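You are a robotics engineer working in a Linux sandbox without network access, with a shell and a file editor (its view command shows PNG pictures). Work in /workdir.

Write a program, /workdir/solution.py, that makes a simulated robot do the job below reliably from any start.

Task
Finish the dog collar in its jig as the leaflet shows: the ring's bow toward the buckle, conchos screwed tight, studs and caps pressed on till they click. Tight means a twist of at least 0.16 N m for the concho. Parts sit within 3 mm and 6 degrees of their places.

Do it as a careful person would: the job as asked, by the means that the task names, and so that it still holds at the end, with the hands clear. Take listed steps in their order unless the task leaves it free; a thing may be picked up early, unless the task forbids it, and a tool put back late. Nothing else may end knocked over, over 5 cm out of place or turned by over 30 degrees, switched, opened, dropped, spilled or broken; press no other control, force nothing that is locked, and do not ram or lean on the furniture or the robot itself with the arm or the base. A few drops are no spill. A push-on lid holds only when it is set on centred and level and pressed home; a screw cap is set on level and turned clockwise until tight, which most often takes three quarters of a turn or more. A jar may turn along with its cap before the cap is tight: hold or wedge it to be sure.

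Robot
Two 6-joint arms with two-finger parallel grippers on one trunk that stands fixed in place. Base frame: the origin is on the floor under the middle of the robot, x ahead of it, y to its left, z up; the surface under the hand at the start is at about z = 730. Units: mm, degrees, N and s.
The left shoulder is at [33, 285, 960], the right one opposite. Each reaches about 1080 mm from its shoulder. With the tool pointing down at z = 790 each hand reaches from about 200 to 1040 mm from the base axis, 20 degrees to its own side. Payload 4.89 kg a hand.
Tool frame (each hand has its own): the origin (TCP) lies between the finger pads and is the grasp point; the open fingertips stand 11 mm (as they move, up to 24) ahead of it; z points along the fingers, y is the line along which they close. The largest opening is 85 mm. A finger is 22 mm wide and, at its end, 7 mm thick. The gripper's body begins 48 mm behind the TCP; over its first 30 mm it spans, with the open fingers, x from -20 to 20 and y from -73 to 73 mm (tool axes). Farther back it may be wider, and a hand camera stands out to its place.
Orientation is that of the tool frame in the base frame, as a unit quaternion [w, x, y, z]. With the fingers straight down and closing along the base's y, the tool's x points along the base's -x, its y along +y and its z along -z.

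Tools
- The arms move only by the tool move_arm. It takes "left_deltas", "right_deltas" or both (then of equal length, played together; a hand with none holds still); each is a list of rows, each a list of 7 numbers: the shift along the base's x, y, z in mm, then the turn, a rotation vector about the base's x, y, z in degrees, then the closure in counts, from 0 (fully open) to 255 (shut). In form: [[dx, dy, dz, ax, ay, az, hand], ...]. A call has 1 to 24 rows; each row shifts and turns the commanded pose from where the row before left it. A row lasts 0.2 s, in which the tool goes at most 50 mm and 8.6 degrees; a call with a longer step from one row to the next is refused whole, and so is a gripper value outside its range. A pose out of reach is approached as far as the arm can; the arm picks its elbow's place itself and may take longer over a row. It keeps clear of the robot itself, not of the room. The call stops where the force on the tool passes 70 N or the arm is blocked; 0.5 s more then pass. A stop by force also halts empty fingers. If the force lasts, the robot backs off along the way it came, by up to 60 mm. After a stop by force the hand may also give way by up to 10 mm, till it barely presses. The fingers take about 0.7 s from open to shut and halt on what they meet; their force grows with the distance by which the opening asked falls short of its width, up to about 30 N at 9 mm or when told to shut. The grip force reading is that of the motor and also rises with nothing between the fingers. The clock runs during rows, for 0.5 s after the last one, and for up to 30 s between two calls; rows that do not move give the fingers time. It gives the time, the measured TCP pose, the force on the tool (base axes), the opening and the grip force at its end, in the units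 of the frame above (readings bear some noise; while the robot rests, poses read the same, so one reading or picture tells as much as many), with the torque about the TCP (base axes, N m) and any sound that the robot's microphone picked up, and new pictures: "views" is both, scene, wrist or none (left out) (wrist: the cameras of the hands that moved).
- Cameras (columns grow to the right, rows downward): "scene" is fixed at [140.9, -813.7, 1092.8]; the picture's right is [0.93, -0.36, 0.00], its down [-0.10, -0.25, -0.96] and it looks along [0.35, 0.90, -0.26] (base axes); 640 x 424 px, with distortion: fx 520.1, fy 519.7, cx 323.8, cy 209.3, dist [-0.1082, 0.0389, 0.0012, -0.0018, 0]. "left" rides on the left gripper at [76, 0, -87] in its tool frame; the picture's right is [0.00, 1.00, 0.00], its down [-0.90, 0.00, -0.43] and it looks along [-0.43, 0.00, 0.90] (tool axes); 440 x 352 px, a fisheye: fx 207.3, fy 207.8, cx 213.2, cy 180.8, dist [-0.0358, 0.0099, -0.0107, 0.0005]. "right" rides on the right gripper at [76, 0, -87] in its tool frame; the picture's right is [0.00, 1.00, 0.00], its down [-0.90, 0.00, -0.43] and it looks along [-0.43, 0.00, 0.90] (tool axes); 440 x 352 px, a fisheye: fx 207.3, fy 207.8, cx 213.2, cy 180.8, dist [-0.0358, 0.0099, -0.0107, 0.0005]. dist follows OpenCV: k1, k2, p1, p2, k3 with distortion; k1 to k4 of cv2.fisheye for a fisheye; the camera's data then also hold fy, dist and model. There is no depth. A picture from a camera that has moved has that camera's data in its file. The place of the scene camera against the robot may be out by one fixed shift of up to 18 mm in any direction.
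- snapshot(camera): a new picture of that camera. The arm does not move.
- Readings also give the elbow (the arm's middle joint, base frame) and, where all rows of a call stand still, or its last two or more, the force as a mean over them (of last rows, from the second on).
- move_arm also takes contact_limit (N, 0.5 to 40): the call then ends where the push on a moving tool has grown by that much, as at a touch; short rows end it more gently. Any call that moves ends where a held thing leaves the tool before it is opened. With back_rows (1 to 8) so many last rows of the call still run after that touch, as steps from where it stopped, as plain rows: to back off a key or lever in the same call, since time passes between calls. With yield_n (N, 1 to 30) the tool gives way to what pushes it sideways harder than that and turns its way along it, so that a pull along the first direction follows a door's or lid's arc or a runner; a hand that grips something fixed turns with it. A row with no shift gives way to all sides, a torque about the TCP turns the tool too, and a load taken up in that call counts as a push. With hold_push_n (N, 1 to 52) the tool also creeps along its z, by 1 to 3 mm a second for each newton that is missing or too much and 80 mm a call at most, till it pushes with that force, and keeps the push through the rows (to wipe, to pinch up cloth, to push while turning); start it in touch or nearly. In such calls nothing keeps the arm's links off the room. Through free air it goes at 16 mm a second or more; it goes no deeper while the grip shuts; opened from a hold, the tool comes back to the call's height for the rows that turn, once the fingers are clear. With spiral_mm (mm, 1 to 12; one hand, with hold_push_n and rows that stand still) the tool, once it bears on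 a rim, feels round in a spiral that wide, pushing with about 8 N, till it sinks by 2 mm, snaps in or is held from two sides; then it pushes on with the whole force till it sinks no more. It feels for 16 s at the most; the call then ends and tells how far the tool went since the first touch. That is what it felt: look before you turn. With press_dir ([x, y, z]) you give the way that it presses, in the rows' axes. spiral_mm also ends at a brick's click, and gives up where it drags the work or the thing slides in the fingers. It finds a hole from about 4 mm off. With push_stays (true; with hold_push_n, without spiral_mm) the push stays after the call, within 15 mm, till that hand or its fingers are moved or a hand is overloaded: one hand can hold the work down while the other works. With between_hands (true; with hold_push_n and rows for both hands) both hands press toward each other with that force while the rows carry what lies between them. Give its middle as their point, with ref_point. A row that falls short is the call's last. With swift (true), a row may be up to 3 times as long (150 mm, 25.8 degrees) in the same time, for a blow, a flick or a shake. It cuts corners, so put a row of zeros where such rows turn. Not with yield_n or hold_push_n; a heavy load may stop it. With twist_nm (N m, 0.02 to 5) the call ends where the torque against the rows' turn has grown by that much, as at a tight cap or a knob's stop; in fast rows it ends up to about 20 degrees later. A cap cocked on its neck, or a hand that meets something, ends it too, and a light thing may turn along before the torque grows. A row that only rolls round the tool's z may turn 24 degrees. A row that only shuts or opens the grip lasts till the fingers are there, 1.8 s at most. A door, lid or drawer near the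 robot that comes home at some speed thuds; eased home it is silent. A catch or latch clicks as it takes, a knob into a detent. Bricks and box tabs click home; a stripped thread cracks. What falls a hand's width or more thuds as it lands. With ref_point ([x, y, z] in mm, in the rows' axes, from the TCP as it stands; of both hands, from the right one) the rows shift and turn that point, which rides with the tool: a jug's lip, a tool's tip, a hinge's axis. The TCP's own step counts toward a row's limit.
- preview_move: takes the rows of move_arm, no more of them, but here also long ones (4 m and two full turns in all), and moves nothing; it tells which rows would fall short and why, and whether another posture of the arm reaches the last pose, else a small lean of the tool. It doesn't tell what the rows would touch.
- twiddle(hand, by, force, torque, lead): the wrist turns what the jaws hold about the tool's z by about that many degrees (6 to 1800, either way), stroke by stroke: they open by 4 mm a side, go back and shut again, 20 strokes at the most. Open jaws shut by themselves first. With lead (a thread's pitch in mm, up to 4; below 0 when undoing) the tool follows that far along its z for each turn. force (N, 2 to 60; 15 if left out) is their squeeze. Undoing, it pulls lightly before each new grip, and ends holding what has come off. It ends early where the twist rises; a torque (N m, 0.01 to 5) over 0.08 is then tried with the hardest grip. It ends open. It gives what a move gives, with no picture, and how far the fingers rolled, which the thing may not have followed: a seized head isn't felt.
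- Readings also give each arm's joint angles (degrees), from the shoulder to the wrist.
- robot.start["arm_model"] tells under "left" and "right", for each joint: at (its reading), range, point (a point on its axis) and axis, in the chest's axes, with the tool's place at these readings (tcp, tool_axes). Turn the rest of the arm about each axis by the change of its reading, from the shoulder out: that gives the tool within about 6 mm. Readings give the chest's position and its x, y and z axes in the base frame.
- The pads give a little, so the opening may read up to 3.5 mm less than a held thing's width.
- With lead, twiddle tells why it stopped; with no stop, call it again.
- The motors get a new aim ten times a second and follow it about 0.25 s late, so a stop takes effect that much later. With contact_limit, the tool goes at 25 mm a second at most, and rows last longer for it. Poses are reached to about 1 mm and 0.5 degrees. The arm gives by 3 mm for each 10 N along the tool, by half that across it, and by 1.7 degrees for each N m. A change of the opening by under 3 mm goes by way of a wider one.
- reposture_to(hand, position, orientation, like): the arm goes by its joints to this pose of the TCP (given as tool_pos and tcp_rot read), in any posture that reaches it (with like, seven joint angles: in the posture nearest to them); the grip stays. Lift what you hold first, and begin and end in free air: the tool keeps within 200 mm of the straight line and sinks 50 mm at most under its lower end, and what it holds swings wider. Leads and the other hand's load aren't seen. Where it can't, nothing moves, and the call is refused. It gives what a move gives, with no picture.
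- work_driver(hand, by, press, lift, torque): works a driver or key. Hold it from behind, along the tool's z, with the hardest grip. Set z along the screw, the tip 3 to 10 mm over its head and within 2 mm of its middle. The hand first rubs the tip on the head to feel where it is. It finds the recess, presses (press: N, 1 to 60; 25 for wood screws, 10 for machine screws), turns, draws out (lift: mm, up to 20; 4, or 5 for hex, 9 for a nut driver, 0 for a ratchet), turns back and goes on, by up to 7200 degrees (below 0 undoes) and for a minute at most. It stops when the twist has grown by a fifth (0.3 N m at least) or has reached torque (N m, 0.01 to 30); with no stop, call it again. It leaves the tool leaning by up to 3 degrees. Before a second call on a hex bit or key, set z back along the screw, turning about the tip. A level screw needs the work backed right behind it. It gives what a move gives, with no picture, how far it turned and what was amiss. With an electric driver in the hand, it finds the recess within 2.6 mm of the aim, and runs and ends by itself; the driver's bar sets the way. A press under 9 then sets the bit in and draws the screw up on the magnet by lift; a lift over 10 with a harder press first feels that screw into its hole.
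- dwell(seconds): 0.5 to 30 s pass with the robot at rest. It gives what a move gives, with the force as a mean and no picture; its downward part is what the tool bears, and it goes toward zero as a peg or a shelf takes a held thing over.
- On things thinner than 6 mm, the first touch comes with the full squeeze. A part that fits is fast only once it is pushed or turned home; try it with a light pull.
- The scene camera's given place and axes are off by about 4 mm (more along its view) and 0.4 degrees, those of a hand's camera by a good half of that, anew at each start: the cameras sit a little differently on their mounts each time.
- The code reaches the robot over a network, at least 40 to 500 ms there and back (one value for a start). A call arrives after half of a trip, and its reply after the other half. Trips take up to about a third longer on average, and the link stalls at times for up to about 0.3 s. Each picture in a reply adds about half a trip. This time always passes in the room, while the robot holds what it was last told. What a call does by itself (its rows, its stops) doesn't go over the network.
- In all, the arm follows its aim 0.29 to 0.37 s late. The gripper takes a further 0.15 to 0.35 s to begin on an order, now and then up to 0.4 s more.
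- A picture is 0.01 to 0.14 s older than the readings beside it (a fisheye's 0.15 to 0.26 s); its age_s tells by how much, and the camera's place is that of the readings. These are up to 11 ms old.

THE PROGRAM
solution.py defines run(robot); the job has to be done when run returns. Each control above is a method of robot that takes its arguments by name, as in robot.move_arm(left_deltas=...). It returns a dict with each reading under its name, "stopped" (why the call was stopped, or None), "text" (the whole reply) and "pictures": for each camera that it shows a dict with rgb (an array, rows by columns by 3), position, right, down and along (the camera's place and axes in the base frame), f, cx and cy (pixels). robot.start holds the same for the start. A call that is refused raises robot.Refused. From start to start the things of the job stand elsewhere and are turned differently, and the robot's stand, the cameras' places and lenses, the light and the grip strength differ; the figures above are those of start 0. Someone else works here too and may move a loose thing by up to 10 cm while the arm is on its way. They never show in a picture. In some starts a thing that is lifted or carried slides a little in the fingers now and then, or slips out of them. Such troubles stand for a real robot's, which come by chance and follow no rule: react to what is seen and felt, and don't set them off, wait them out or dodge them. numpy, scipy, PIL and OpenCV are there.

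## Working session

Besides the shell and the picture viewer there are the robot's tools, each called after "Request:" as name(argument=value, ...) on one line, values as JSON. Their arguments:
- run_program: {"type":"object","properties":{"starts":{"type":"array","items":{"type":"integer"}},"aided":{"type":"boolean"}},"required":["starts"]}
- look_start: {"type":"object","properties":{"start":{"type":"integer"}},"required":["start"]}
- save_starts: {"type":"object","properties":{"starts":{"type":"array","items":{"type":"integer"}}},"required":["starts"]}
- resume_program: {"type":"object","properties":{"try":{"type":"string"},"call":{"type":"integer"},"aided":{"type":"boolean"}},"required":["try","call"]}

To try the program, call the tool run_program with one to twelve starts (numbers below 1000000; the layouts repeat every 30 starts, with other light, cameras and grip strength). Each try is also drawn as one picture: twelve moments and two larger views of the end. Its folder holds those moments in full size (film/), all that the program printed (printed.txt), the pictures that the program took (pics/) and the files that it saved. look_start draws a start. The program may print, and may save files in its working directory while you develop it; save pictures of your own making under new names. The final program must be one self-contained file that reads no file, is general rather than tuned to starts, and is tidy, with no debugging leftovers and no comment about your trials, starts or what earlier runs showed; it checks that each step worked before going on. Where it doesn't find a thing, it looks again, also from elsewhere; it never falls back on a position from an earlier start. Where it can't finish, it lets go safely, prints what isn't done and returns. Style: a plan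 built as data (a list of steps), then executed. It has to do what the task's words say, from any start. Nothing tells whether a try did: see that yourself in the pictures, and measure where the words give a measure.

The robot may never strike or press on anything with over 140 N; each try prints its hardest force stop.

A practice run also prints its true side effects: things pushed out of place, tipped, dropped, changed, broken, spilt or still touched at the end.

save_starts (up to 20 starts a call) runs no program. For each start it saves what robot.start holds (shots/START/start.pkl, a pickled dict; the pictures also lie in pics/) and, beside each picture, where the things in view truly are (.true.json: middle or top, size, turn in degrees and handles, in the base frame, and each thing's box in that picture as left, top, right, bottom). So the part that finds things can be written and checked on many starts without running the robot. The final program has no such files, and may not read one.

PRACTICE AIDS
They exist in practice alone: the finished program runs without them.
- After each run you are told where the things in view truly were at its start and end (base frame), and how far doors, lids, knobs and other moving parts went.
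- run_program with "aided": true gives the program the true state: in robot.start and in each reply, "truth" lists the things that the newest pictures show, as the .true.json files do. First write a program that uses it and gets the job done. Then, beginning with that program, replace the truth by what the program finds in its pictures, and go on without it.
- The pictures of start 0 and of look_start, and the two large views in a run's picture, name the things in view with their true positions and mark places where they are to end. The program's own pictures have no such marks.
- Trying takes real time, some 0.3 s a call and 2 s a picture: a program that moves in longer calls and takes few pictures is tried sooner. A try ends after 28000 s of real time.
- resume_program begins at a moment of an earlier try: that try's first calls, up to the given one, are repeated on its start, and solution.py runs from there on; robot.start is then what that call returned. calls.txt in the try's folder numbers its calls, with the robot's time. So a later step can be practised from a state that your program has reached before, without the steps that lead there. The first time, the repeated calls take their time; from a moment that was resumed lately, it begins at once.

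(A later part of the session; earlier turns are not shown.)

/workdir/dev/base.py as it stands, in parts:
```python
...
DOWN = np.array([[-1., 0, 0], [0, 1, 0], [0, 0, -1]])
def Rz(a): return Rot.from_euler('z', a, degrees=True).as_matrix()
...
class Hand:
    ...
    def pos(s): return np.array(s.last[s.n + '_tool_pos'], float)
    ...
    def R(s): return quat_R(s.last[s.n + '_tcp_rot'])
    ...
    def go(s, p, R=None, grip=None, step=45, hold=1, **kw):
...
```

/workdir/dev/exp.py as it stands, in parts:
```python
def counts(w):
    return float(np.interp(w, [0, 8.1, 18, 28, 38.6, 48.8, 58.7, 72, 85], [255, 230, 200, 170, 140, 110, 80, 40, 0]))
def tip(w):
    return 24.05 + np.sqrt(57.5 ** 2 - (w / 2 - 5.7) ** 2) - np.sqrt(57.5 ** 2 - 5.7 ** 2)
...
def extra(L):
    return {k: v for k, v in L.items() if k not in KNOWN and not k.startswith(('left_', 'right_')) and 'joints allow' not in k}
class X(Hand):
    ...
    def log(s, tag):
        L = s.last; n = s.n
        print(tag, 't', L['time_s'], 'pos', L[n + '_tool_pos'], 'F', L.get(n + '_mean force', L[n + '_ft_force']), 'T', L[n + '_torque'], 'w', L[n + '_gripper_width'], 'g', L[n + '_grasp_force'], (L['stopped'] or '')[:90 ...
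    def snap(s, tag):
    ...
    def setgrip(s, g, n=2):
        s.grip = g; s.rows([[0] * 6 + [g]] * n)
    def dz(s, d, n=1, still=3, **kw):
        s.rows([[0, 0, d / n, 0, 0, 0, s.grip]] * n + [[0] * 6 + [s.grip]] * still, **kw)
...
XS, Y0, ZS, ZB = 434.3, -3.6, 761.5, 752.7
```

```bash
cd /workdir; cat dev/base.py dev/exp.py > solution.py; cat >> solution.py <<'EOF'

def run(robot):
    L = X(robot, 'left'); R = X(robot, 'right')
    robot.move_arm(left_deltas=[[0,0,0,0,0,0,0]])
    L.go([400, 650, 1000]); R.go([400, -650, 1000]); L.log('park'); R.log('park')
    out = []
    for h, sg in ((L, 1), (R, -1)):
        h.go([420, 100 * sg, 880], DOWN)
        for yaw in (-90, 0, 90):
            print(h.n, yaw)
            for x in (270, 320, 440, 540):
                line = ''
                for y in (-384, -314, -284, -214, -100, 0, 136, 206, 276, 326, 381):
                    d = np.array([x, y, 830]) - h.pos
                    r = robot.preview_move(**{h.n + '_deltas': [[0, 0, 0, 0, 0, yaw, 0], [*d, 0, 0, 0, 0], [0, 0, -62, 0, 0, 0, 0]]})
                    m = r.get(h.n + ' hand would fall short')
                    out.append((h.n, yaw, x, y, r['text']))
                    line += '%6s' % ('ok' if m is None else ('body' if 'body' in m else 'arm' if 'other arm' in m else 'self' if 'itself' in m else 'X') + m[4])
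                print(x, line)
        h.go([400, 650 * sg, 1000])
    pickle.dump(out, open('reach.pkl', 'wb'))
EOF
```

```text
(no output)
```

Request:
run_program(starts=[0,10])

```text
start 0: the program ran to its end; ended at 46 s after 271 calls; force stops 0; side effects: none; picture: runs/009_start0/film.png
truly, at the start (base frame, mm): dee ring middle [340.0, 281.0, 755.0], turned -90.0 degrees; ring keeper middle [270.0, 276.0, 757.0], turned -90.0 degrees; leather rosette middle [340.0, -4.0, 754.0], turned -90.0 degrees; leather rosette middle [340.0, -74.0, 754.0], turned -90.0 degrees; leather rosette middle [340.0, -144.0, 754.0], turned -90.0 degrees; rivet cap middle [340.0, 206.0, 757.0], turned -90.0 degrees; rivet cap middle [270.0, 206.0, 757.0], turned -90.0 degrees; cone stud middle [340.0, 136.0, 759.0], turned -90.0 degrees; cone stud middle [270.0, 136.0, 759.0], turned -90.0 degrees; cone stud middle [340.0, 66.0, 759.0], turned -90.0 degrees; cone stud middle [270.0, 66.0, 759.0], turned -90.0 degrees; concho middle [270.0, -4.0, 758.0], turned -90.0 degrees; concho middle [270.0, -74.0, 758.0], turned -90.0 degrees; concho middle [270.0, -144.0, 758.0], turned -90.0 degrees; turquoise stud middle [340.0, -214.0, 758.0], turned -90.0 degrees; turquoise stud middle [270.0, -214.0, 758.0], turned -90.0 degrees
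truly, at the end (base frame, mm): dee ring middle [340.0, 281.0, 755.0], turned -90.0 degrees; ring keeper middle [270.0, 276.0, 757.0], turned -90.0 degrees; leather rosette middle [340.0, -4.0, 754.0], turned -90.0 degrees; leather rosette middle [340.0, -74.0, 754.0], turned -90.0 degrees; leather rosette middle [340.0, -144.0, 754.0], turned -90.0 degrees; rivet cap middle [340.0, 206.0, 757.0], turned -90.0 degrees; rivet cap middle [270.0, 206.0, 757.0], turned -90.0 degrees; cone stud middle [340.0, 136.0, 759.0], turned -90.0 degrees; cone stud middle [270.0, 136.0, 759.0], turned -90.0 degrees; cone stud middle [340.0, 66.0, 759.0], turned -90.0 degrees; cone stud middle [270.0, 66.0, 759.0], turned -90.0 degrees; concho middle [270.0, -4.0, 758.0], turned -90.0 degrees; concho middle [270.0, -74.0, 758.0], turned -90.0 degrees; concho middle [270.0, -144.0, 758.0], turned -90.0 degrees; turquoise stud middle [340.0, -214.0, 758.0], turned -90.0 degrees; turquoise stud middle [270.0, -214.0, 758.0], turned -90.0 degrees
park t 4.5 pos [398.5, 650.6, 999.9] F [-0.2, -0.4, 0.2] T [-0.02, -0.01, 0.01] w 85.2 g 0.0  {}
park t 7.2 pos [397.9, -649.5, 1001.1] F [-0.7, 0.1, -0.9] T [-0.01, 0.01, 0.0] w 85.2 g 0.0  {}
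left -90
270   arm2  arm2  arm2    ok    ok    ok    ok    ok body3 body2 body2
320   arm3    ok    ok    ok    ok    ok    ok    ok    ok    ok body3
440     ok    ok    ok    ok    ok    ok    ok    ok    ok    ok    ok
540     X2    ok    ok    ok    ok    ok    ok    ok    ok    ok    ok
left 0
270   arm2  arm2  arm2    ok    ok    ok    ok    ok body3 body2 body2
320   arm2  arm2  arm2    ok    ok    ok    ok    ok    ok    ok body3
440     ok    ok    ok    ok    ok    ok    ok    ok    ok    ok    ok
540     X2    ok    ok    ok    ok    ok    ok    ok    ok    ok    ok
left 90
270   arm2  arm2  arm2    ok    ok    ok    ok    ok body3 body2 body2
320   arm3    ok    ok    ok    ok    ok    ok    ok    ok    ok body3
440     ok    ok    ok    ok    ok    ok    ok    ok    ok    ok    ok
540     X2    ok    ok    ok    ok    ok    ok    ok    ok    ok    ok
right -90
270  body2 body2 body3    ok    ok    ok    ok    ok  arm2  arm2  arm2
320  body3    ok    ok    ok    ok    ok    ok    ok    ok    ok  arm3
440     ok    ok    ok    ok    ok    ok    ok    ok    ok    ok    ok
540     ok    ok    ok    ok    ok    ok    ok    ok    ok    ok    X2
right 0
270  body2 body2 body3    ok    ok    ok    ok    ok  arm2  arm2  arm2
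320  body3    ok    ok    ok    ok    ok    ok    ok  arm2  arm2  arm2
440     ok    ok    ok    ok    ok    ok    ok    ok    ok    ok    ok
540     ok    ok    ok    ok    ok    ok    ok    ok    ok    ok    X2
right 90
270  body2 body2 body3    ok    ok    ok    ok    ok  arm2  arm2  arm2
320  body3    ok    ok    ok    ok    ok    ok    ok    ok    ok  arm3
440     ok    ok    ok    ok    ok    ok    ok    ok    ok    ok    ok
540     ok    ok    ok    ok    ok    ok    ok    ok    ok    ok    X2

start 10: the program ran to its end; ended at 62 s after 271 calls; force stops 0; side effects: none; picture: runs/009_start10/film.png
truly, at the start (base frame, mm): dee ring middle [340.0, 381.0, 755.0], turned -90.0 degrees; ring keeper middle [270.0, 376.0, 757.0], turned -90.0 degrees; leather rosette middle [340.0, 96.0, 754.0], turned -90.0 degrees; leather rosette middle [340.0, 26.0, 754.0], turned -90.0 degrees; leather rosette middle [340.0, -44.0, 754.0], turned -90.0 degrees; rivet cap middle [340.0, 306.0, 757.0], turned -90.0 degrees; rivet cap middle [270.0, 306.0, 757.0], turned -90.0 degrees; cone stud middle [340.0, 236.0, 759.0], turned -90.0 degrees; cone stud middle [270.0, 236.0, 759.0], turned -90.0 degrees; cone stud middle [340.0, 166.0, 759.0], turned -90.0 degrees; cone stud middle [270.0, 166.0, 759.0], turned -90.0 degrees; concho middle [270.0, 96.0, 758.0], turned -90.0 degrees; concho middle [270.0, 26.0, 758.0], turned -90.0 degrees; concho middle [270.0, -44.0, 758.0], turned -90.0 degrees; turquoise stud middle [340.0, -114.0, 758.0], turned -90.0 degrees; turquoise stud middle [270.0, -114.0, 758.0], turned -90.0 degrees
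truly, at the end (base frame, mm): dee ring middle [340.0, 381.0, 755.0], turned -90.0 degrees; ring keeper middle [270.0, 376.0, 757.0], turned -90.0 degrees; leather rosette middle [340.0, 96.0, 754.0], turned -90.0 degrees; leather rosette middle [340.0, 26.0, 754.0], turned -90.0 degrees; leather rosette middle [340.0, -44.0, 754.0], turned -90.0 degrees; rivet cap middle [340.0, 306.0, 757.0], turned -90.0 degrees; cone stud middle [340.0, 236.0, 759.0], turned -90.0 degrees; cone stud middle [340.0, 166.0, 759.0], turned -90.0 degrees; concho middle [270.0, 96.0, 758.0], turned -90.0 degrees; concho middle [270.0, 26.0, 758.0], turned -90.0 degrees; turquoise stud middle [340.0, -114.0, 758.0], turned -90.0 degrees; turquoise stud middle [270.0, -114.0, 758.0], turned -90.0 degrees; turquoise stud middle [340.0, -184.0, 758.0], turned -90.0 degrees; turquoise stud middle [270.0, -184.0, 758.0], turned -90.0 degrees; address label middle [470.0, 911.0, 805.0], turned -90.0 degrees; key fob box middle [280.0, 874.0, 741.0], turned 1.0 degrees
park t 4.2 pos [399.5, 649.1, 998.0] F [-0.5, -0.4, -0.3] T [0.0, 0.0, -0.04] w 85.1 g 0.0  {}
park t 7.8 pos [400.0, -651.0, 1001.9] F [0.8, -1.0, -0.1] T [-0.01, 0.0, 0.0] w 85.2 g 0.1  {}
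left -90
270   arm2  arm2  arm2    ok    ok    ok    ok    ok body3 body2 body2
320   arm3    ok    ok    ok    ok    ok    ok    ok    ok    ok body3
440     ok    ok    ok    ok    ok    ok    ok    ok    ok    ok    ok
540     X2    ok    ok    ok    ok    ok    ok    ok    ok    ok    ok
left 0
270   arm2  arm2  arm2    ok    ok    ok    ok    ok body3 body2 body2
320   arm2  arm2  arm2    ok    ok    ok    ok    ok    ok    ok body3
440     ok    ok    ok    ok    ok    ok    ok    ok    ok    ok    ok
540     X2    ok    ok    ok    ok    ok    ok    ok    ok    ok    ok
left 90
270   arm2  arm2  arm2    ok    ok    ok    ok    ok body3 body2 body2
320   arm3    ok    ok    ok    ok    ok    ok    ok    ok    ok body3
440     ok    ok    ok    ok    ok    ok    ok    ok    ok    ok    ok
540     X2    ok    ok    ok    ok    ok    ok    ok    ok    ok    ok
right -90
270  body2 body2 body3    ok    ok    ok    ok    ok  arm2  arm2  arm2
320  body3    ok    ok    ok    ok    ok    ok    ok    ok    ok  arm3
440     ok    ok    ok    ok    ok    ok    ok    ok    ok    ok    ok
540     ok    ok    ok    ok    ok    ok    ok    ok    ok    ok    X2
right 0
270  body2 body2 body3    ok    ok    ok    ok    ok  arm2  arm2  arm2
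320  body3    ok    ok    ok    ok    ok    ok    ok  arm2  arm2  arm2
440     ok    ok    ok    ok    ok    ok    ok    ok    ok    ok    ok
540     ok    ok    ok    ok    ok    ok    ok    ok    ok    ok    X2
right 90
270  body2 body2 body3    ok    ok    ok    ok    ok  arm2  arm2  arm2
320  body3    ok    ok    ok    ok    ok    ok    ok    ok    ok  arm3
440     ok    ok    ok    ok    ok    ok    ok    ok    ok    ok    ok
540     ok    ok    ok    ok    ok    ok    ok    ok    ok    ok    X2
```

```bash
cd /workdir; ls runs; python3 -c "
import pickle,glob
L=pickle.load(open(sorted(glob.glob('runs/*/reach.pkl'))[-1],'rb'))
seen=set()
import re
for l in L:
    k=re.sub(r'[-0-9.]+','',l[4])
    if k not in seen: seen.add(k); print(l)
"; cat runs/*start0/printed.txt | tail -32
```

```text
002_start1
004_start0
005_start0
006_start0
007_start0
008_start0
009_start0
009_start10
('left', -90, 270, -384, 'left hand would fall short: row 2, 3 (row 2: the arm would meet the other arm; short by 108.0 mm and 0.0 degrees; no clear posture reaches the last pose from here; it does with the tool turned by [0.0, 15.0, 0.0] degrees about the base axes)')
('left', -90, 270, -214, 'every row is in reach')
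('left', -90, 270, 276, "left hand would fall short: row 3 (row 3: the arm would meet the robot's body; short by 50.0 mm and 0.0 degrees; no clear posture reaches the last pose from here; it does with the tool turned by [0.0, 15.0, 0.0] degrees about the base axes)")
('left', -90, 270, 326, "left hand would fall short: row 2, 3 (row 2: the arm would meet the robot's body; short by 15.0 mm and 0.0 degrees; another posture of the arm reaches the last pose)")
('left', -90, 320, -384, 'left hand would fall short: row 3 (row 3: the arm would meet the other arm; short by 44.0 mm and 0.0 degrees; no clear posture reaches the last pose from here; it does with the tool turned by [0.0, 15.0, 0.0] degrees about the base axes)')
('left', -90, 540, -384, 'left hand would fall short: row 2, 3 (row 2: joint 3 at its end (1 is at the shoulder); short by 20.0 mm and 0.0 degrees; no clear posture reaches the last pose from here; it does with the tool turned by [-21.0, -21.0, 0.0] degrees about the base axes)')
('left', 0, 270, -384, 'left hand would fall short: row 2, 3 (row 2: the arm would meet the other arm; short by 133.0 mm and 0.0 degrees; no clear posture reaches the last pose from here)')
('left', 0, 320, -314, 'left hand would fall short: row 2, 3 (row 2: the arm would meet the other arm; short by 37.0 mm and 0.0 degrees; another posture of the arm reaches the last pose)')
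('left', 0, 320, -284, 'left hand would fall short: row 2 (row 2: the arm would meet the other arm; short by 12.0 mm and 0.0 degrees; another posture of the arm reaches the last pose)')
('right', -90, 270, -384, "right hand would fall short: row 2, 3 (row 2: the arm would meet the robot's body; short by 43.0 mm and 0.0 degrees; another posture of the arm reaches the last pose)")
('right', -90, 270, -284, "right hand would fall short: row 3 (row 3: the arm would meet the robot's body; short by 56.0 mm and 0.0 degrees; no clear posture reaches the last pose from here; it does with the tool turned by [0.0, 15.0, 0.0] degrees about the base axes)")
('right', -90, 270, 276, 'right hand would fall short: row 2, 3 (row 2: the arm would meet the other arm; short by 14.0 mm and 0.0 degrees; no clear posture reaches the last pose from here; it does with the tool turned by [0.0, 15.0, 0.0] degrees about the base axes)')
('right', -90, 320, 381, 'right hand would fall short: row 3 (row 3: the arm would meet the other arm; short by 46.0 mm and 0.0 degrees; no clear posture reaches the last pose from here; it does with the tool turned by [0.0, 15.0, 0.0] degrees about the base axes)')
('right', -90, 540, 381, 'right hand would fall short: row 2, 3 (row 2: joint 3 at its end (1 is at the shoulder); short by 13.0 mm and 0.0 degrees; no clear posture reaches the last pose from here; it does with the tool turned by [30.0, 0.0, 0.0] degrees about the base axes)')
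('right', 0, 270, 381, 'right hand would fall short: row 2, 3 (row 2: the arm would meet the other arm; short by 130.0 mm and 0.0 degrees; no clear posture reaches the last pose from here)')
('right', 0, 320, 276, 'right hand would fall short: row 2 (row 2: the arm would meet the other arm; short by 8.0 mm and 0.0 degrees; another posture of the arm reaches the last pose)')
('right', 0, 320, 326, 'right hand would fall short: row 2, 3 (row 2: the arm would meet the other arm; short by 48.0 mm and 0.0 degrees; another posture of the arm reaches the last pose)')
park t 4.5 pos [398.5, 650.6, 999.9] F [-0.2, -0.4, 0.2] T [-0.02, -0.01, 0.01] w 85.2 g 0.0  {}
park t 7.2 pos [397.9, -649.5, 1001.1] F [-0.7, 0.1, -0.9] T [-0.01, 0.01, 0.0] w 85.2 g 0.0  {}
left -90
270   arm2  arm2  arm2    ok    ok    ok    ok    ok body3 body2 body2
320   arm3    ok    ok    ok    ok    ok    ok    ok    ok    ok body3
440     ok    ok    ok    ok    ok    ok    ok    ok    ok    ok    ok
540     X2    ok    ok    ok    ok    ok    ok    ok    ok    ok    ok
left 0
270   arm2  arm2  arm2    ok    ok    ok    ok    ok body3 body2 body2
320   arm2  arm2  arm2    ok    ok    ok    ok    ok    ok    ok body3
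440     ok    ok    ok    ok    ok    ok    ok    ok    ok    ok    ok
540     X2    ok    ok    ok    ok    ok    ok    ok    ok    ok    ok
left 90
270   arm2  arm2  arm2    ok    ok    ok    ok    ok body3 body2 body2
320   arm3    ok    ok    ok    ok    ok    ok    ok    ok    ok body3
440     ok    ok    ok    ok    ok    ok    ok    ok    ok    ok    ok
540     X2    ok    ok    ok    ok    ok    ok    ok    ok    ok    ok
right -90
270  body2 body2 body3    ok    ok    ok    ok    ok  arm2  arm2  arm2
320  body3    ok    ok    ok    ok    ok    ok    ok    ok    ok  arm3
440     ok    ok    ok    ok    ok    ok    ok    ok    ok    ok    ok
540     ok    ok    ok    ok    ok    ok    ok    ok    ok    ok    X2
right 0
270  body2 body2 body3    ok    ok    ok    ok    ok  arm2  arm2  arm2
320  body3    ok    ok    ok    ok    ok    ok    ok  arm2  arm2  arm2
440     ok    ok    ok    ok    ok    ok    ok    ok    ok    ok    ok
540     ok    ok    ok    ok    ok    ok    ok    ok    ok    ok    X2
right 90
270  body2 body2 body3    ok    ok    ok    ok    ok  arm2  arm2  arm2
320  body3    ok    ok    ok    ok    ok    ok    ok    ok    ok  arm3
440     ok    ok    ok    ok    ok    ok    ok    ok    ok    ok    ok
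540     ok    ok    ok    ok    ok    ok    ok    ok    ok    ok    X2
```

```bash
cd /workdir; cat dev/base.py dev/exp.py > solution.py; cat >> solution.py <<'EOF'

def quat(R):
    q = Rot.from_matrix(R).as_quat(); return [float(q[3]), *map(float, q[:3])]
def run(robot):
    L = X(robot, 'left'); R = X(robot, 'right')
    R.go([450, -450, 1015])
    done = False
    for p in ([400, 300, 1000], [400, 300, 1100], [380, 420, 1000], [450, 420, 950]):
        L.go(p, DOWN)
        j = L.last['left_joint angles']; print(j)
        for yaw in (90, -90, 0, 180):
            like = [j[0], 20, 0, 100, -55, -90, (j[6] + yaw + 180 + 180) % 360 - 180]
            try:
                L.last = robot.reposture_to(hand='left', position=p, orientation=quat(Rz(yaw) @ DOWN), like=like)
                print('ok', p, yaw, L.last['text'])
                if L.last['left_joint angles'][5] < 0: done = True; break
            except robot.Refused as e:
                print('refused', p, yaw, e)
        if done: break
    h = L
    h.go([400, 250, 880]); h.log('flipped'); print(h.last['left_joint angles'])
    for turn in (0, 180, -180, 90, -90):
        print(h.n, 'yaw', yaw + turn)
        for x in (200, 270, 320, 440, 540):
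            line = ''
            for y in (-100, 0, 136, 206, 276, 381, 440):
                d = np.array([x, y, 830]) - h.pos
                r = robot.preview_move(**{h.n + '_deltas': [[0, 0, 0, 0, 0, turn / 2, 0]] * 2 + [[*d, 0, 0, 0, 0], [0, 0, -62, 0, 0, 0, 0]]})
                m = r.get(h.n + ' hand would fall short')
                line += '%8s' % ('ok' if m is None else ('body' if 'body' in m else 'arm' if 'other arm' in m else 'self' if 'itself' in m else 'j' + m[m.find('joint') + 6] + '_') + m[4])
            print(x, line)
EOF
```

```text
(no output)
```

Request:
run_program(starts=[0], aided=true)

```text
start 0: the program ran to its end; ended at 68 s after 194 calls; force stops 0; side effects: none; picture: runs/010_start0/film.png
truly, at the start (base frame, mm): dee ring middle [340.0, 281.0, 755.0], turned -90.0 degrees; ring keeper middle [270.0, 276.0, 757.0], turned -90.0 degrees; leather rosette middle [340.0, -4.0, 754.0], turned -90.0 degrees; leather rosette middle [340.0, -74.0, 754.0], turned -90.0 degrees; leather rosette middle [340.0, -144.0, 754.0], turned -90.0 degrees; rivet cap middle [340.0, 206.0, 757.0], turned -90.0 degrees; rivet cap middle [270.0, 206.0, 757.0], turned -90.0 degrees; cone stud middle [340.0, 136.0, 759.0], turned -90.0 degrees; cone stud middle [270.0, 136.0, 759.0], turned -90.0 degrees; cone stud middle [340.0, 66.0, 759.0], turned -90.0 degrees; cone stud middle [270.0, 66.0, 759.0], turned -90.0 degrees; concho middle [270.0, -4.0, 758.0], turned -90.0 degrees; concho middle [270.0, -74.0, 758.0], turned -90.0 degrees; concho middle [270.0, -144.0, 758.0], turned -90.0 degrees; turquoise stud middle [340.0, -214.0, 758.0], turned -90.0 degrees; turquoise stud middle [270.0, -214.0, 758.0], turned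 -90.0 degrees
truly, at the end (base frame, mm): dee ring middle [340.0, 281.0, 755.0], turned -90.0 degrees; ring keeper middle [270.0, 276.0, 757.0], turned -90.0 degrees; leather rosette middle [340.0, -4.0, 754.0], turned -90.0 degrees; leather rosette middle [340.0, -74.0, 754.0], turned -90.0 degrees; leather rosette middle [340.0, -144.0, 754.0], turned -90.0 degrees; rivet cap middle [340.0, 206.0, 757.0], turned -90.0 degrees; rivet cap middle [270.0, 206.0, 757.0], turned -90.0 degrees; cone stud middle [340.0, 136.0, 759.0], turned -90.0 degrees; cone stud middle [270.0, 136.0, 759.0], turned -90.0 degrees; cone stud middle [340.0, 66.0, 759.0], turned -90.0 degrees; cone stud middle [270.0, 66.0, 759.0], turned -90.0 degrees; concho middle [270.0, -4.0, 758.0], turned -90.0 degrees; concho middle [270.0, -74.0, 758.0], turned -90.0 degrees; concho middle [270.0, -144.0, 758.0], turned -90.0 degrees; turquoise stud middle [340.0, -214.0, 758.0], turned -90.0 degrees; turquoise stud middle [270.0, -214.0, 758.0], turned -90.0 degrees
0, 128.9, 118.2, 90.1, -20.1]
ok [450, 420, 950] 90 time_s: 49.8
left_tool_pos: [449.7, 420.4, 950.1]
left_tcp_rot: [0.001, 0.708, -0.706, -0.001]
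left_ft_force: [0.1, -0.3, -0.7]
left_torque: [0.0, 0.04, -0.03]
left_gripper_width: 85.2
left_grasp_force: 0.2
left_joint angles: [-20.2, 15.9, 0.0, 100.9, -63.4, -90.0, -110.0]
left_elbow: [172.9, 450.1, 1367.8]
right_tool_pos: [449.6, -448.1, 1014.8]
right_tcp_rot: [0.0, 0.0, 1.0, 0.0]
right_ft_force: [0.6, 0.1, -0.3]
right_torque: [0.02, 0.0, 0.01]
right_gripper_width: 85.2
right_grasp_force: 0.0
right_joint angles: [-24.2, -14.8, 0.0, 121.7, 106.9, 90.0, -24.2]
right_elbow: [-34.2, -370.1, 1367.8]
chest position: [0.0, 0.1, 960.1]
chest axes: [[1.0, 0.0, -0.0001], [0.0, 1.0, -0.0001], [0.0001, 0.0001, 1.0]]
flipped t 51.7 pos [398.9, 248.1, 880.2] F [-0.9, 0.1, 0.3] T [-0.02, -0.01, -0.02] w 85.2 g 0.1  {}
[6.2, 19.8, 0.0, 107.5, -52.8, -90.0, -83.5]
left yaw 90
200    body4   body4   body4   body4   body4   body3   body3
270       ok      ok      ok      ok      ok      ok      ok
320       ok      ok      ok      ok      ok      ok      ok
440     j4_3      ok      ok      ok      ok      ok      ok
540     j4_3    j4_3      ok      ok      ok      ok      ok
left yaw 270
200    body4   body4   body4   body4   body4   body3   body3
270       ok      ok      ok      ok      ok      ok      ok
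320       ok      ok      ok      ok      ok      ok      ok
440     j4_3      ok      ok      ok      ok      ok      ok
540     j4_3    j4_3      ok      ok      ok      ok      ok
left yaw -90
200     j6_2    j6_2    j6_2    j6_2    j6_2    j6_2    j6_2
270     j6_2    j6_2    j6_2    j6_2    j6_2    j6_2    j6_2
320     j6_2    j6_2    j6_2    j6_2    j6_2    j6_2    j6_2
440     j6_2    j6_2    j6_2    j6_2    j6_2    j6_2    j6_2
540     j6_2    j6_2    j6_2    j6_2    j6_2    j6_2    j6_2
left yaw 180
200       ok      ok      ok      ok      ok   body3   body3
270       ok      ok      ok      ok      ok      ok      ok
320       ok      ok      ok      ok      ok      ok      ok
440     j4_3      ok      ok      ok      ok      ok      ok
540     j4_3    j4_3      ok      ok      ok      ok      ok
left yaw 0
200       ok      ok      ok      ok   body3    j6_3    j6_3
270       ok      ok      ok      ok    j6_3    j6_3    j6_3
320       ok      ok      ok      ok    j6_3    j6_3    j6_3
440     j4_3      ok      ok      ok    j6_3    j6_3    j6_3
540     j4_3    j4_3      ok      ok    j6_3    j6_3    j6_3
```

```bash
cd /workdir; head -40 runs/010_start0/printed.txt | cut -c1-300
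```

```text
[-2.6, -19.3, 0.0, 126.8, 107.6, 89.9, -2.6]
ok [400, 300, 1000] 90 time_s: 6.2
left_tool_pos: [399.9, 300.0, 1000.3]
left_tcp_rot: [0.0, 0.708, -0.706, -0.001]
left_ft_force: [1.2, 0.0, 0.2]
left_torque: [0.0, -0.02, 0.01]
left_gripper_width: 85.2
left_grasp_force: 0.1
left_joint angles: [-2.4, -19.0, 0.0, 126.7, 107.6, 90.1, 87.8]
left_elbow: [-78.4, 407.5, 1362.1]
right_tool_pos: [449.6, -448.2, 1014.7]
right_tcp_rot: [0.0, 0.0, 1.0, 0.0]
right_ft_force: [-0.2, -0.7, 0.5]
right_torque: [0.0, 0.02, 0.01]
right_gripper_width: 85.2
right_grasp_force: 0.0
right_joint angles: [-24.2, -14.8, 0.0, 121.7, 106.9, 90.0, -24.2]
right_elbow: [-34.2, -370.1, 1367.8]
chest position: [0.0, -0.0, 960.1]
chest axes: [[1.0, 0.0, -0.0001], [0.0, 1.0, 0.0], [0.0001, 0.0, 1.0]]
ok [400, 300, 1000] -90 time_s: 10.5
left_tool_pos: [400.0, 299.7, 1000.3]
left_tcp_rot: [0.001, 0.707, 0.707, -0.002]
left_ft_force: [-0.1, 0.4, 0.7]
left_torque: [-0.04, 0.02, 0.0]
left_gripper_width: 85.2
left_grasp_force: 0.1
left_joint angles: [-2.5, -19.1, 0.0, 126.7, 107.6, 89.9, -92.5]
left_elbow: [-78.4, 407.5, 1362.1]
right_tool_pos: [449.5, -448.2, 1014.8]
right_tcp_rot: [0.0, 0.0, 1.0, 0.0]
right_ft_force: [0.0, -0.4, 0.7]
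right_torque: [-0.01, 0.02, -0.01]
right_gripper_width: 85.2
right_grasp_force: 0.0
right_joint angles: [-24.2, -14.8, 0.0, 121.7, 106.9, 90.0, -24.2]
right_elbow: [-34.2, -370.1, 1367.8]
chest position: [-0.1, -0.0, 960.1]
chest axes: [[1.0, 0.0, 0.0], [0.0, 1.0, 0.0], [0.0, 0.0, 1.0]]
ok [400, 300, 1000] 0 time_s: 13.1
```

```bash
cd /workdir; cat >> dev/exp.py <<'EOF'

def quat(R):
    q = Rot.from_matrix(R).as_quat(); return [float(q[3]), *map(float, q[:3])]
class Y(X):
    """tracks the commanded pose"""
    def __init__(s, robot, name):
        super().__init__(robot, name); s.aim = s.pos; s.k = 1; s.yaw = 0.
    def rows(s, rows, **kw):
        super().rows(rows, **kw)
        s.aim = s.aim + np.sum(rows, 0)[:3]; s.yaw += np.sum(rows, 0)[5]
        if s.last['stopped'] or 'hold_push_n' in kw:
            if 'hold_push_n' in kw: s.aim = s.pos; s.k = 1
            s.aim[2] = s.pos[2] - s.last[s.n + '_ft_force'][2] * .3
            y = Rot.from_matrix(s.R @ DOWN.T).as_euler('zyx', degrees=True)[0]
            s.yaw += (y - s.yaw + 180) % 360 - 180
        return s.last
    def to(s, p, yaw=None, grip=None, step=45, hold=1, **kw):
        if grip is not None: s.grip = grip
        d = np.array(p, float) - s.aim; a = 0 if yaw is None else yaw - s.yaw
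        n = int(max(1, np.ceil(np.linalg.norm(d) / step), np.ceil(abs(a) / (8.2 if np.linalg.norm(d) > 1e-6 else 23))))
        rows = [[*(d / n), 0, 0, a / n, s.grip]] * n + [[0] * 6 + [s.grip]] * hold
        while len(rows) > 24:
            s.rows(rows[:20]); rows = rows[20:]
        s.rows(rows, **kw)
        if np.linalg.norm(s.last[s.n + '_ft_force']) < 2.5 and not s.last['stopped']:
            s.k = min(s.k + 1, 12); s.aim = s.aim + (s.pos - s.aim) / s.k
    def posture(s, flip, yaw):
        sg = 1 if s.n == 'left' else -1
        p = [440, 400 * sg, 920]; s.to(p)
        like = [-17, 18, 0, 104, -58, -90, -17 + sg * (yaw - 180 * sg)] if flip else [-17, 0, 0, 130, 125, 90, -17 + sg * yaw]
        s.last = s.r.reposture_to(hand=s.n, position=p, orientation=quat(Rz(yaw) @ DOWN), like=like)
        s.aim = np.array(p, float); s.k = 12; s.yaw = yaw; print(s.last[s.n + '_joint angles'], s.last['time_s'])
    def pick(s, xy, zb, w, tag, gap=0.8, grip=255, off=(0, 0)):
        p = np.add(xy, off)
        s.to([*p, 805], grip=counts(w + 10))
        s.to([*p, zb + gap + tip(w)], step=10); s.log(tag + ' at')
        s.setgrip(grip); s.log(tag + ' shut')
        rel = np.array([*xy, zb]) - s.pos; rel[0] = 0
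        s.to([*p, 805], step=10, views='wrist'); s.shots.append((tag + '_held', s.last))
        return rel
    def over(s, xy, zb, rel, tag):
        p = np.array([*xy, zb]) - rel
        s.to([*p[:2], 812]); s.to(p, step=10, views='wrist'); s.shots.append((tag + '_over', s.last))
        s.rel = rel; s.tgt = np.array([*xy, 0]); s.plog(tag + ' over')
    def plog(s, tag):
        L = s.last; n = s.n
        print(tag, 't', L['time_s'], 'part', np.round(s.pos + s.rel - s.tgt, 1), 'F', L.get(n + '_mean force', L[n + '_ft_force']), 'T', L[n + '_torque'], 'w', L[n + '_gripper_width'], (L['stopped'] or '')[:60], {k: v for k, v in extra(L).items() if not k.startswith('stopped')})
    def leave(s, w, tag):
        s.setgrip(counts(w + 8)); s.plog(tag + ' open'); s.to([*s.aim[:2], 812], step=15, views='wrist'); s.shots.append((tag + '_done', s.last)); s.plog(tag + ' up')
    def press(s, tag, n=14, more=1):
        for i in range(n):
            s.dz(-1, still=2); s.plog(tag)
            if s.last.get('heard'):
                for i in range(more): s.dz(-1, still=2); s.plog(tag)
                break
EOF
cat dev/base.py dev/exp.py > solution.py; cat >> solution.py <<'EOF'

def run(robot):
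    L = Y(robot, 'left'); R = Y(robot, 'right')
    try:
        R.to([450, -450, 1015])
        L.posture(True, 270)
        rel = L.pick([339.7, 264.3], ZB, 36, 'ring', off=(0, 10))
        L.over([XS, Y0 + 210], ZS + .3, rel, 'ring'); L.leave(36, 'ring')
        rel = L.pick([269.7, 276.4], ZB, 20, 'keeper', gap=4.8)
        L.over([XS, Y0 + 210], ZS + 9, rel, 'keeper')
        for i in range(5): L.dz(-2, 2, still=2); L.plog('keeper')
        L.leave(20, 'keeper')
        rel = L.pick([339.7, 206.4], ZB, 12, 'cap', gap=2.2, off=(0, 3.5))
        L.over([XS, Y0 + 225.5], ZS + 9, rel, 'cap'); L.press('cap'); L.leave(12, 'cap')
        rel = L.pick([269.7, 206.4], ZB, 12, 'cap2', gap=1, off=(0, -3.5))
        L.over([XS, Y0 + 194.5], ZS + 9, rel, 'cap2'); L.press('cap2'); L.leave(12, 'cap2')
        L.posture(False, -90)
        for (x, y), s_, o in (((339.7, 136.4), 164, (0, 0)), ((269.7, 136.4), 36, (0, 1)), ((339.7, 66.4), -36, (0, 1.6)), ((269.7, 66.4), -164, (2.2, 0))):
            rel = L.pick([x, y], ZB, 13, 'cone', gap=1)
            L.over([XS + o[0], Y0 + s_ + o[1]], ZS + 5.5, rel, 'cone%d' % s_); L.tgt = np.array([XS, Y0 + s_, 0]); L.press('cone', 12); L.leave(13, 'cone%d' % s_)
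        rel = L.pick([339.7, Y0], ZB, 34, 'ros', gap=0.6)
        L.over([XS, Y0 + 100], ZS + 10, rel, 'ros')
        for i in range(5): L.dz(-2, 2, still=2); L.plog('ros')
        L.leave(34, 'ros')
        rel = L.pick([269.7, Y0], ZB, 26, 'concho', gap=1.5)
        L.over([XS, Y0 + 100], ZS + 10, rel, 'concho')
        for i in range(8):
            L.dz(-1, still=2); L.plog('concho')
            if L.last['left_mean force'][2] > 3: break
    finally:
        pickle.dump(X.shots, open('shots.pkl', 'wb'))
EOF
```

```text
(no output)
```

Request:
run_program(starts=[0], aided=true)

```text
start 0: the program ran to its end; ended at 237 s after 158 calls; force stops 0; side effects: collar concho is still touched; picture: runs/011_start0/film.png
truly, at the start (base frame, mm): dee ring middle [340.0, 281.0, 755.0], turned -90.0 degrees; ring keeper middle [270.0, 276.0, 757.0], turned -90.0 degrees; leather rosette middle [340.0, -4.0, 754.0], turned -90.0 degrees; leather rosette middle [340.0, -74.0, 754.0], turned -90.0 degrees; leather rosette middle [340.0, -144.0, 754.0], turned -90.0 degrees; rivet cap middle [340.0, 206.0, 757.0], turned -90.0 degrees; rivet cap middle [270.0, 206.0, 757.0], turned -90.0 degrees; cone stud middle [340.0, 136.0, 759.0], turned -90.0 degrees; cone stud middle [270.0, 136.0, 759.0], turned -90.0 degrees; cone stud middle [340.0, 66.0, 759.0], turned -90.0 degrees; cone stud middle [270.0, 66.0, 759.0], turned -90.0 degrees; concho middle [270.0, -4.0, 758.0], turned -90.0 degrees; concho middle [270.0, -74.0, 758.0], turned -90.0 degrees; concho middle [270.0, -144.0, 758.0], turned -90.0 degrees; turquoise stud middle [340.0, -214.0, 758.0], turned -90.0 degrees; turquoise stud middle [270.0, -214.0, 758.0], turned -90.0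 degrees
truly, at the end (base frame, mm): dee ring middle [433.0, 222.0, 764.0], turned -92.0 degrees; ring keeper middle [434.0, 205.0, 766.0], turned -90.0 degrees; leather rosette middle [434.0, 95.0, 763.0], turned -90.0 degrees; leather rosette middle [340.0, -74.0, 754.0], turned -90.0 degrees; leather rosette middle [340.0, -144.0, 754.0], turned -90.0 degrees; rivet cap middle [435.0, 221.0, 769.0], turned -90.0 degrees; rivet cap middle [435.0, 190.0, 769.0], turned -90.0 degrees; cone stud middle [435.0, 159.0, 768.0], turned -90.0 degrees; cone stud middle [435.0, 31.0, 768.0], turned -90.0 degrees; cone stud middle [435.0, -41.0, 768.0], turned -90.0 degrees; cone stud middle [440.0, -172.0, 770.0], turned -93.0 degrees; concho middle [435.0, 95.0, 772.0], turned -90.0 degrees; concho middle [270.0, -74.0, 758.0], turned -90.0 degrees; concho middle [270.0, -144.0, 758.0], turned -90.0 degrees; turquoise stud middle [340.0, -214.0, 758.0], turned -90.0 degrees; turquoise stud middle [270.0, -214.0, 758.0], turned -90.0 degrees
0.07, 0.02] w 12.4  {}
cone-164 open t 195.9 part [  3.4  -1.2 763.9] F [0.2, -0.01, 0.15] T [0.01, -0.01, 0.04] w 21.6  {}
cone-164 up t 197.3 part [ 2.600e+00 -1.000e-01  7.867e+02] F [0.5, 0.0, 0.4] T [0.01, -0.03, 0.01] w 21.6  {}
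ros at t 200.7 pos [338.8, -5.4, 776.5] F [-0.5, -1.1, 0.5] T [0.0, 0.01, 0.01] w 43.5 g 0.0  {}
ros shut t 202.4 pos [339.0, -5.3, 776.6] F [0.41, -0.32, -0.02] T [0.06, -0.04, 0.0] w 33.2 g 29.6  {}
ros over t 206.8 part [ 2.000e-01 -3.000e-01  7.722e+02] F [-0.6, -0.1, -0.8] T [0.02, 0.02, 0.02] w 33.2  {}
ros t 208.3 part [ 3.000e-01 -3.000e-01  7.701e+02] F [0.22, -0.11, 0.11] T [-0.02, 0.0, 0.03] w 33.2  {}
ros t 209.9 part [ 5.000e-01 -1.000e-01  7.692e+02] F [0.11, 0.02, 0.18] T [0.0, 0.01, 0.01] w 33.2  {}
ros t 211.4 part [ 5.000e-01 -1.000e-01  7.681e+02] F [2.06, 1.97, 4.66] T [0.07, -0.07, 0.02] w 33.2  {}
ros t 212.8 part [ 6.000e-01 -1.000e-01  7.679e+02] F [-0.91, 3.95, 10.6] T [0.12, -0.02, 0.02] w 33.2  {}
ros t 214.3 part [-4.000e-01 -6.000e-01  7.621e+02] F [0.49, 0.18, 0.08] T [-0.02, -0.01, -0.01] w 33.2  {}
ros open t 216.0 part [-4.000e-01 -6.000e-01  7.621e+02] F [0.11, -0.05, -0.01] T [-0.04, 0.0, 0.0] w 41.4  {}
ros up t 217.2 part [-1.000e+00 -3.000e-01  7.885e+02] F [0.2, 0.2, -1.4] T [0.02, 0.02, 0.01] w 41.4  {}
concho at t 220.6 pos [269.5, -4.4, 778.6] F [0.3, 0.8, -0.3] T [0.02, -0.04, 0.0] w 35.6 g 0.0  {}
concho shut t 222.1 pos [269.5, -4.4, 778.5] F [0.0, -0.04, -0.13] T [0.01, -0.02, 0.03] w 24.7 g 30.1  {}
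concho over t 226.7 part [ 1.000e-01 -1.400e+00  7.713e+02] F [0.0, 0.0, -0.7] T [0.01, -0.02, -0.02] w 24.7  {}
concho t 228.0 part [ 3.000e-01 -3.000e-01  7.713e+02] F [-0.05, 0.19, -0.16] T [0.0, -0.01, -0.02] w 24.7  {}
concho t 229.3 part [ 4.000e-01 -4.000e-01  7.701e+02] F [-0.19, -0.03, -0.26] T [-0.01, 0.03, 0.0] w 24.7  {}
concho t 230.6 part [ 2.000e-01 -5.000e-01  7.689e+02] F [0.04, 0.02, -0.01] T [-0.02, -0.03, 0.01] w 24.7  {}
concho t 231.8 part [ 3.000e-01 -5.000e-01  7.678e+02] F [0.29, -0.1, -0.14] T [0.0, 0.01, 0.01] w 24.7  {}
concho t 233.1 part [ 4.000e-01 -3.000e-01  7.664e+02] F [0.21, 0.11, -1.08] T [-0.04, -0.03, -0.01] w 24.7  {}
concho t 234.4 part [ 3.000e-01 -4.000e-01  7.664e+02] F [-0.01, 0.14, -0.12] T [0.01, -0.02, -0.05] w 24.7  {}
concho t 235.6 part [ 3.000e-01 -4.000e-01  7.664e+02] F [-0.85, 0.39, 2.54] T [-0.02, -0.08, 0.01] w 24.7  {}
concho t 236.9 part [ 4.000e-01 -4.000e-01  7.663e+02] F [-1.2, 1.04, 5.34] T [0.01, -0.09, -0.01] w 24.7  {}
```

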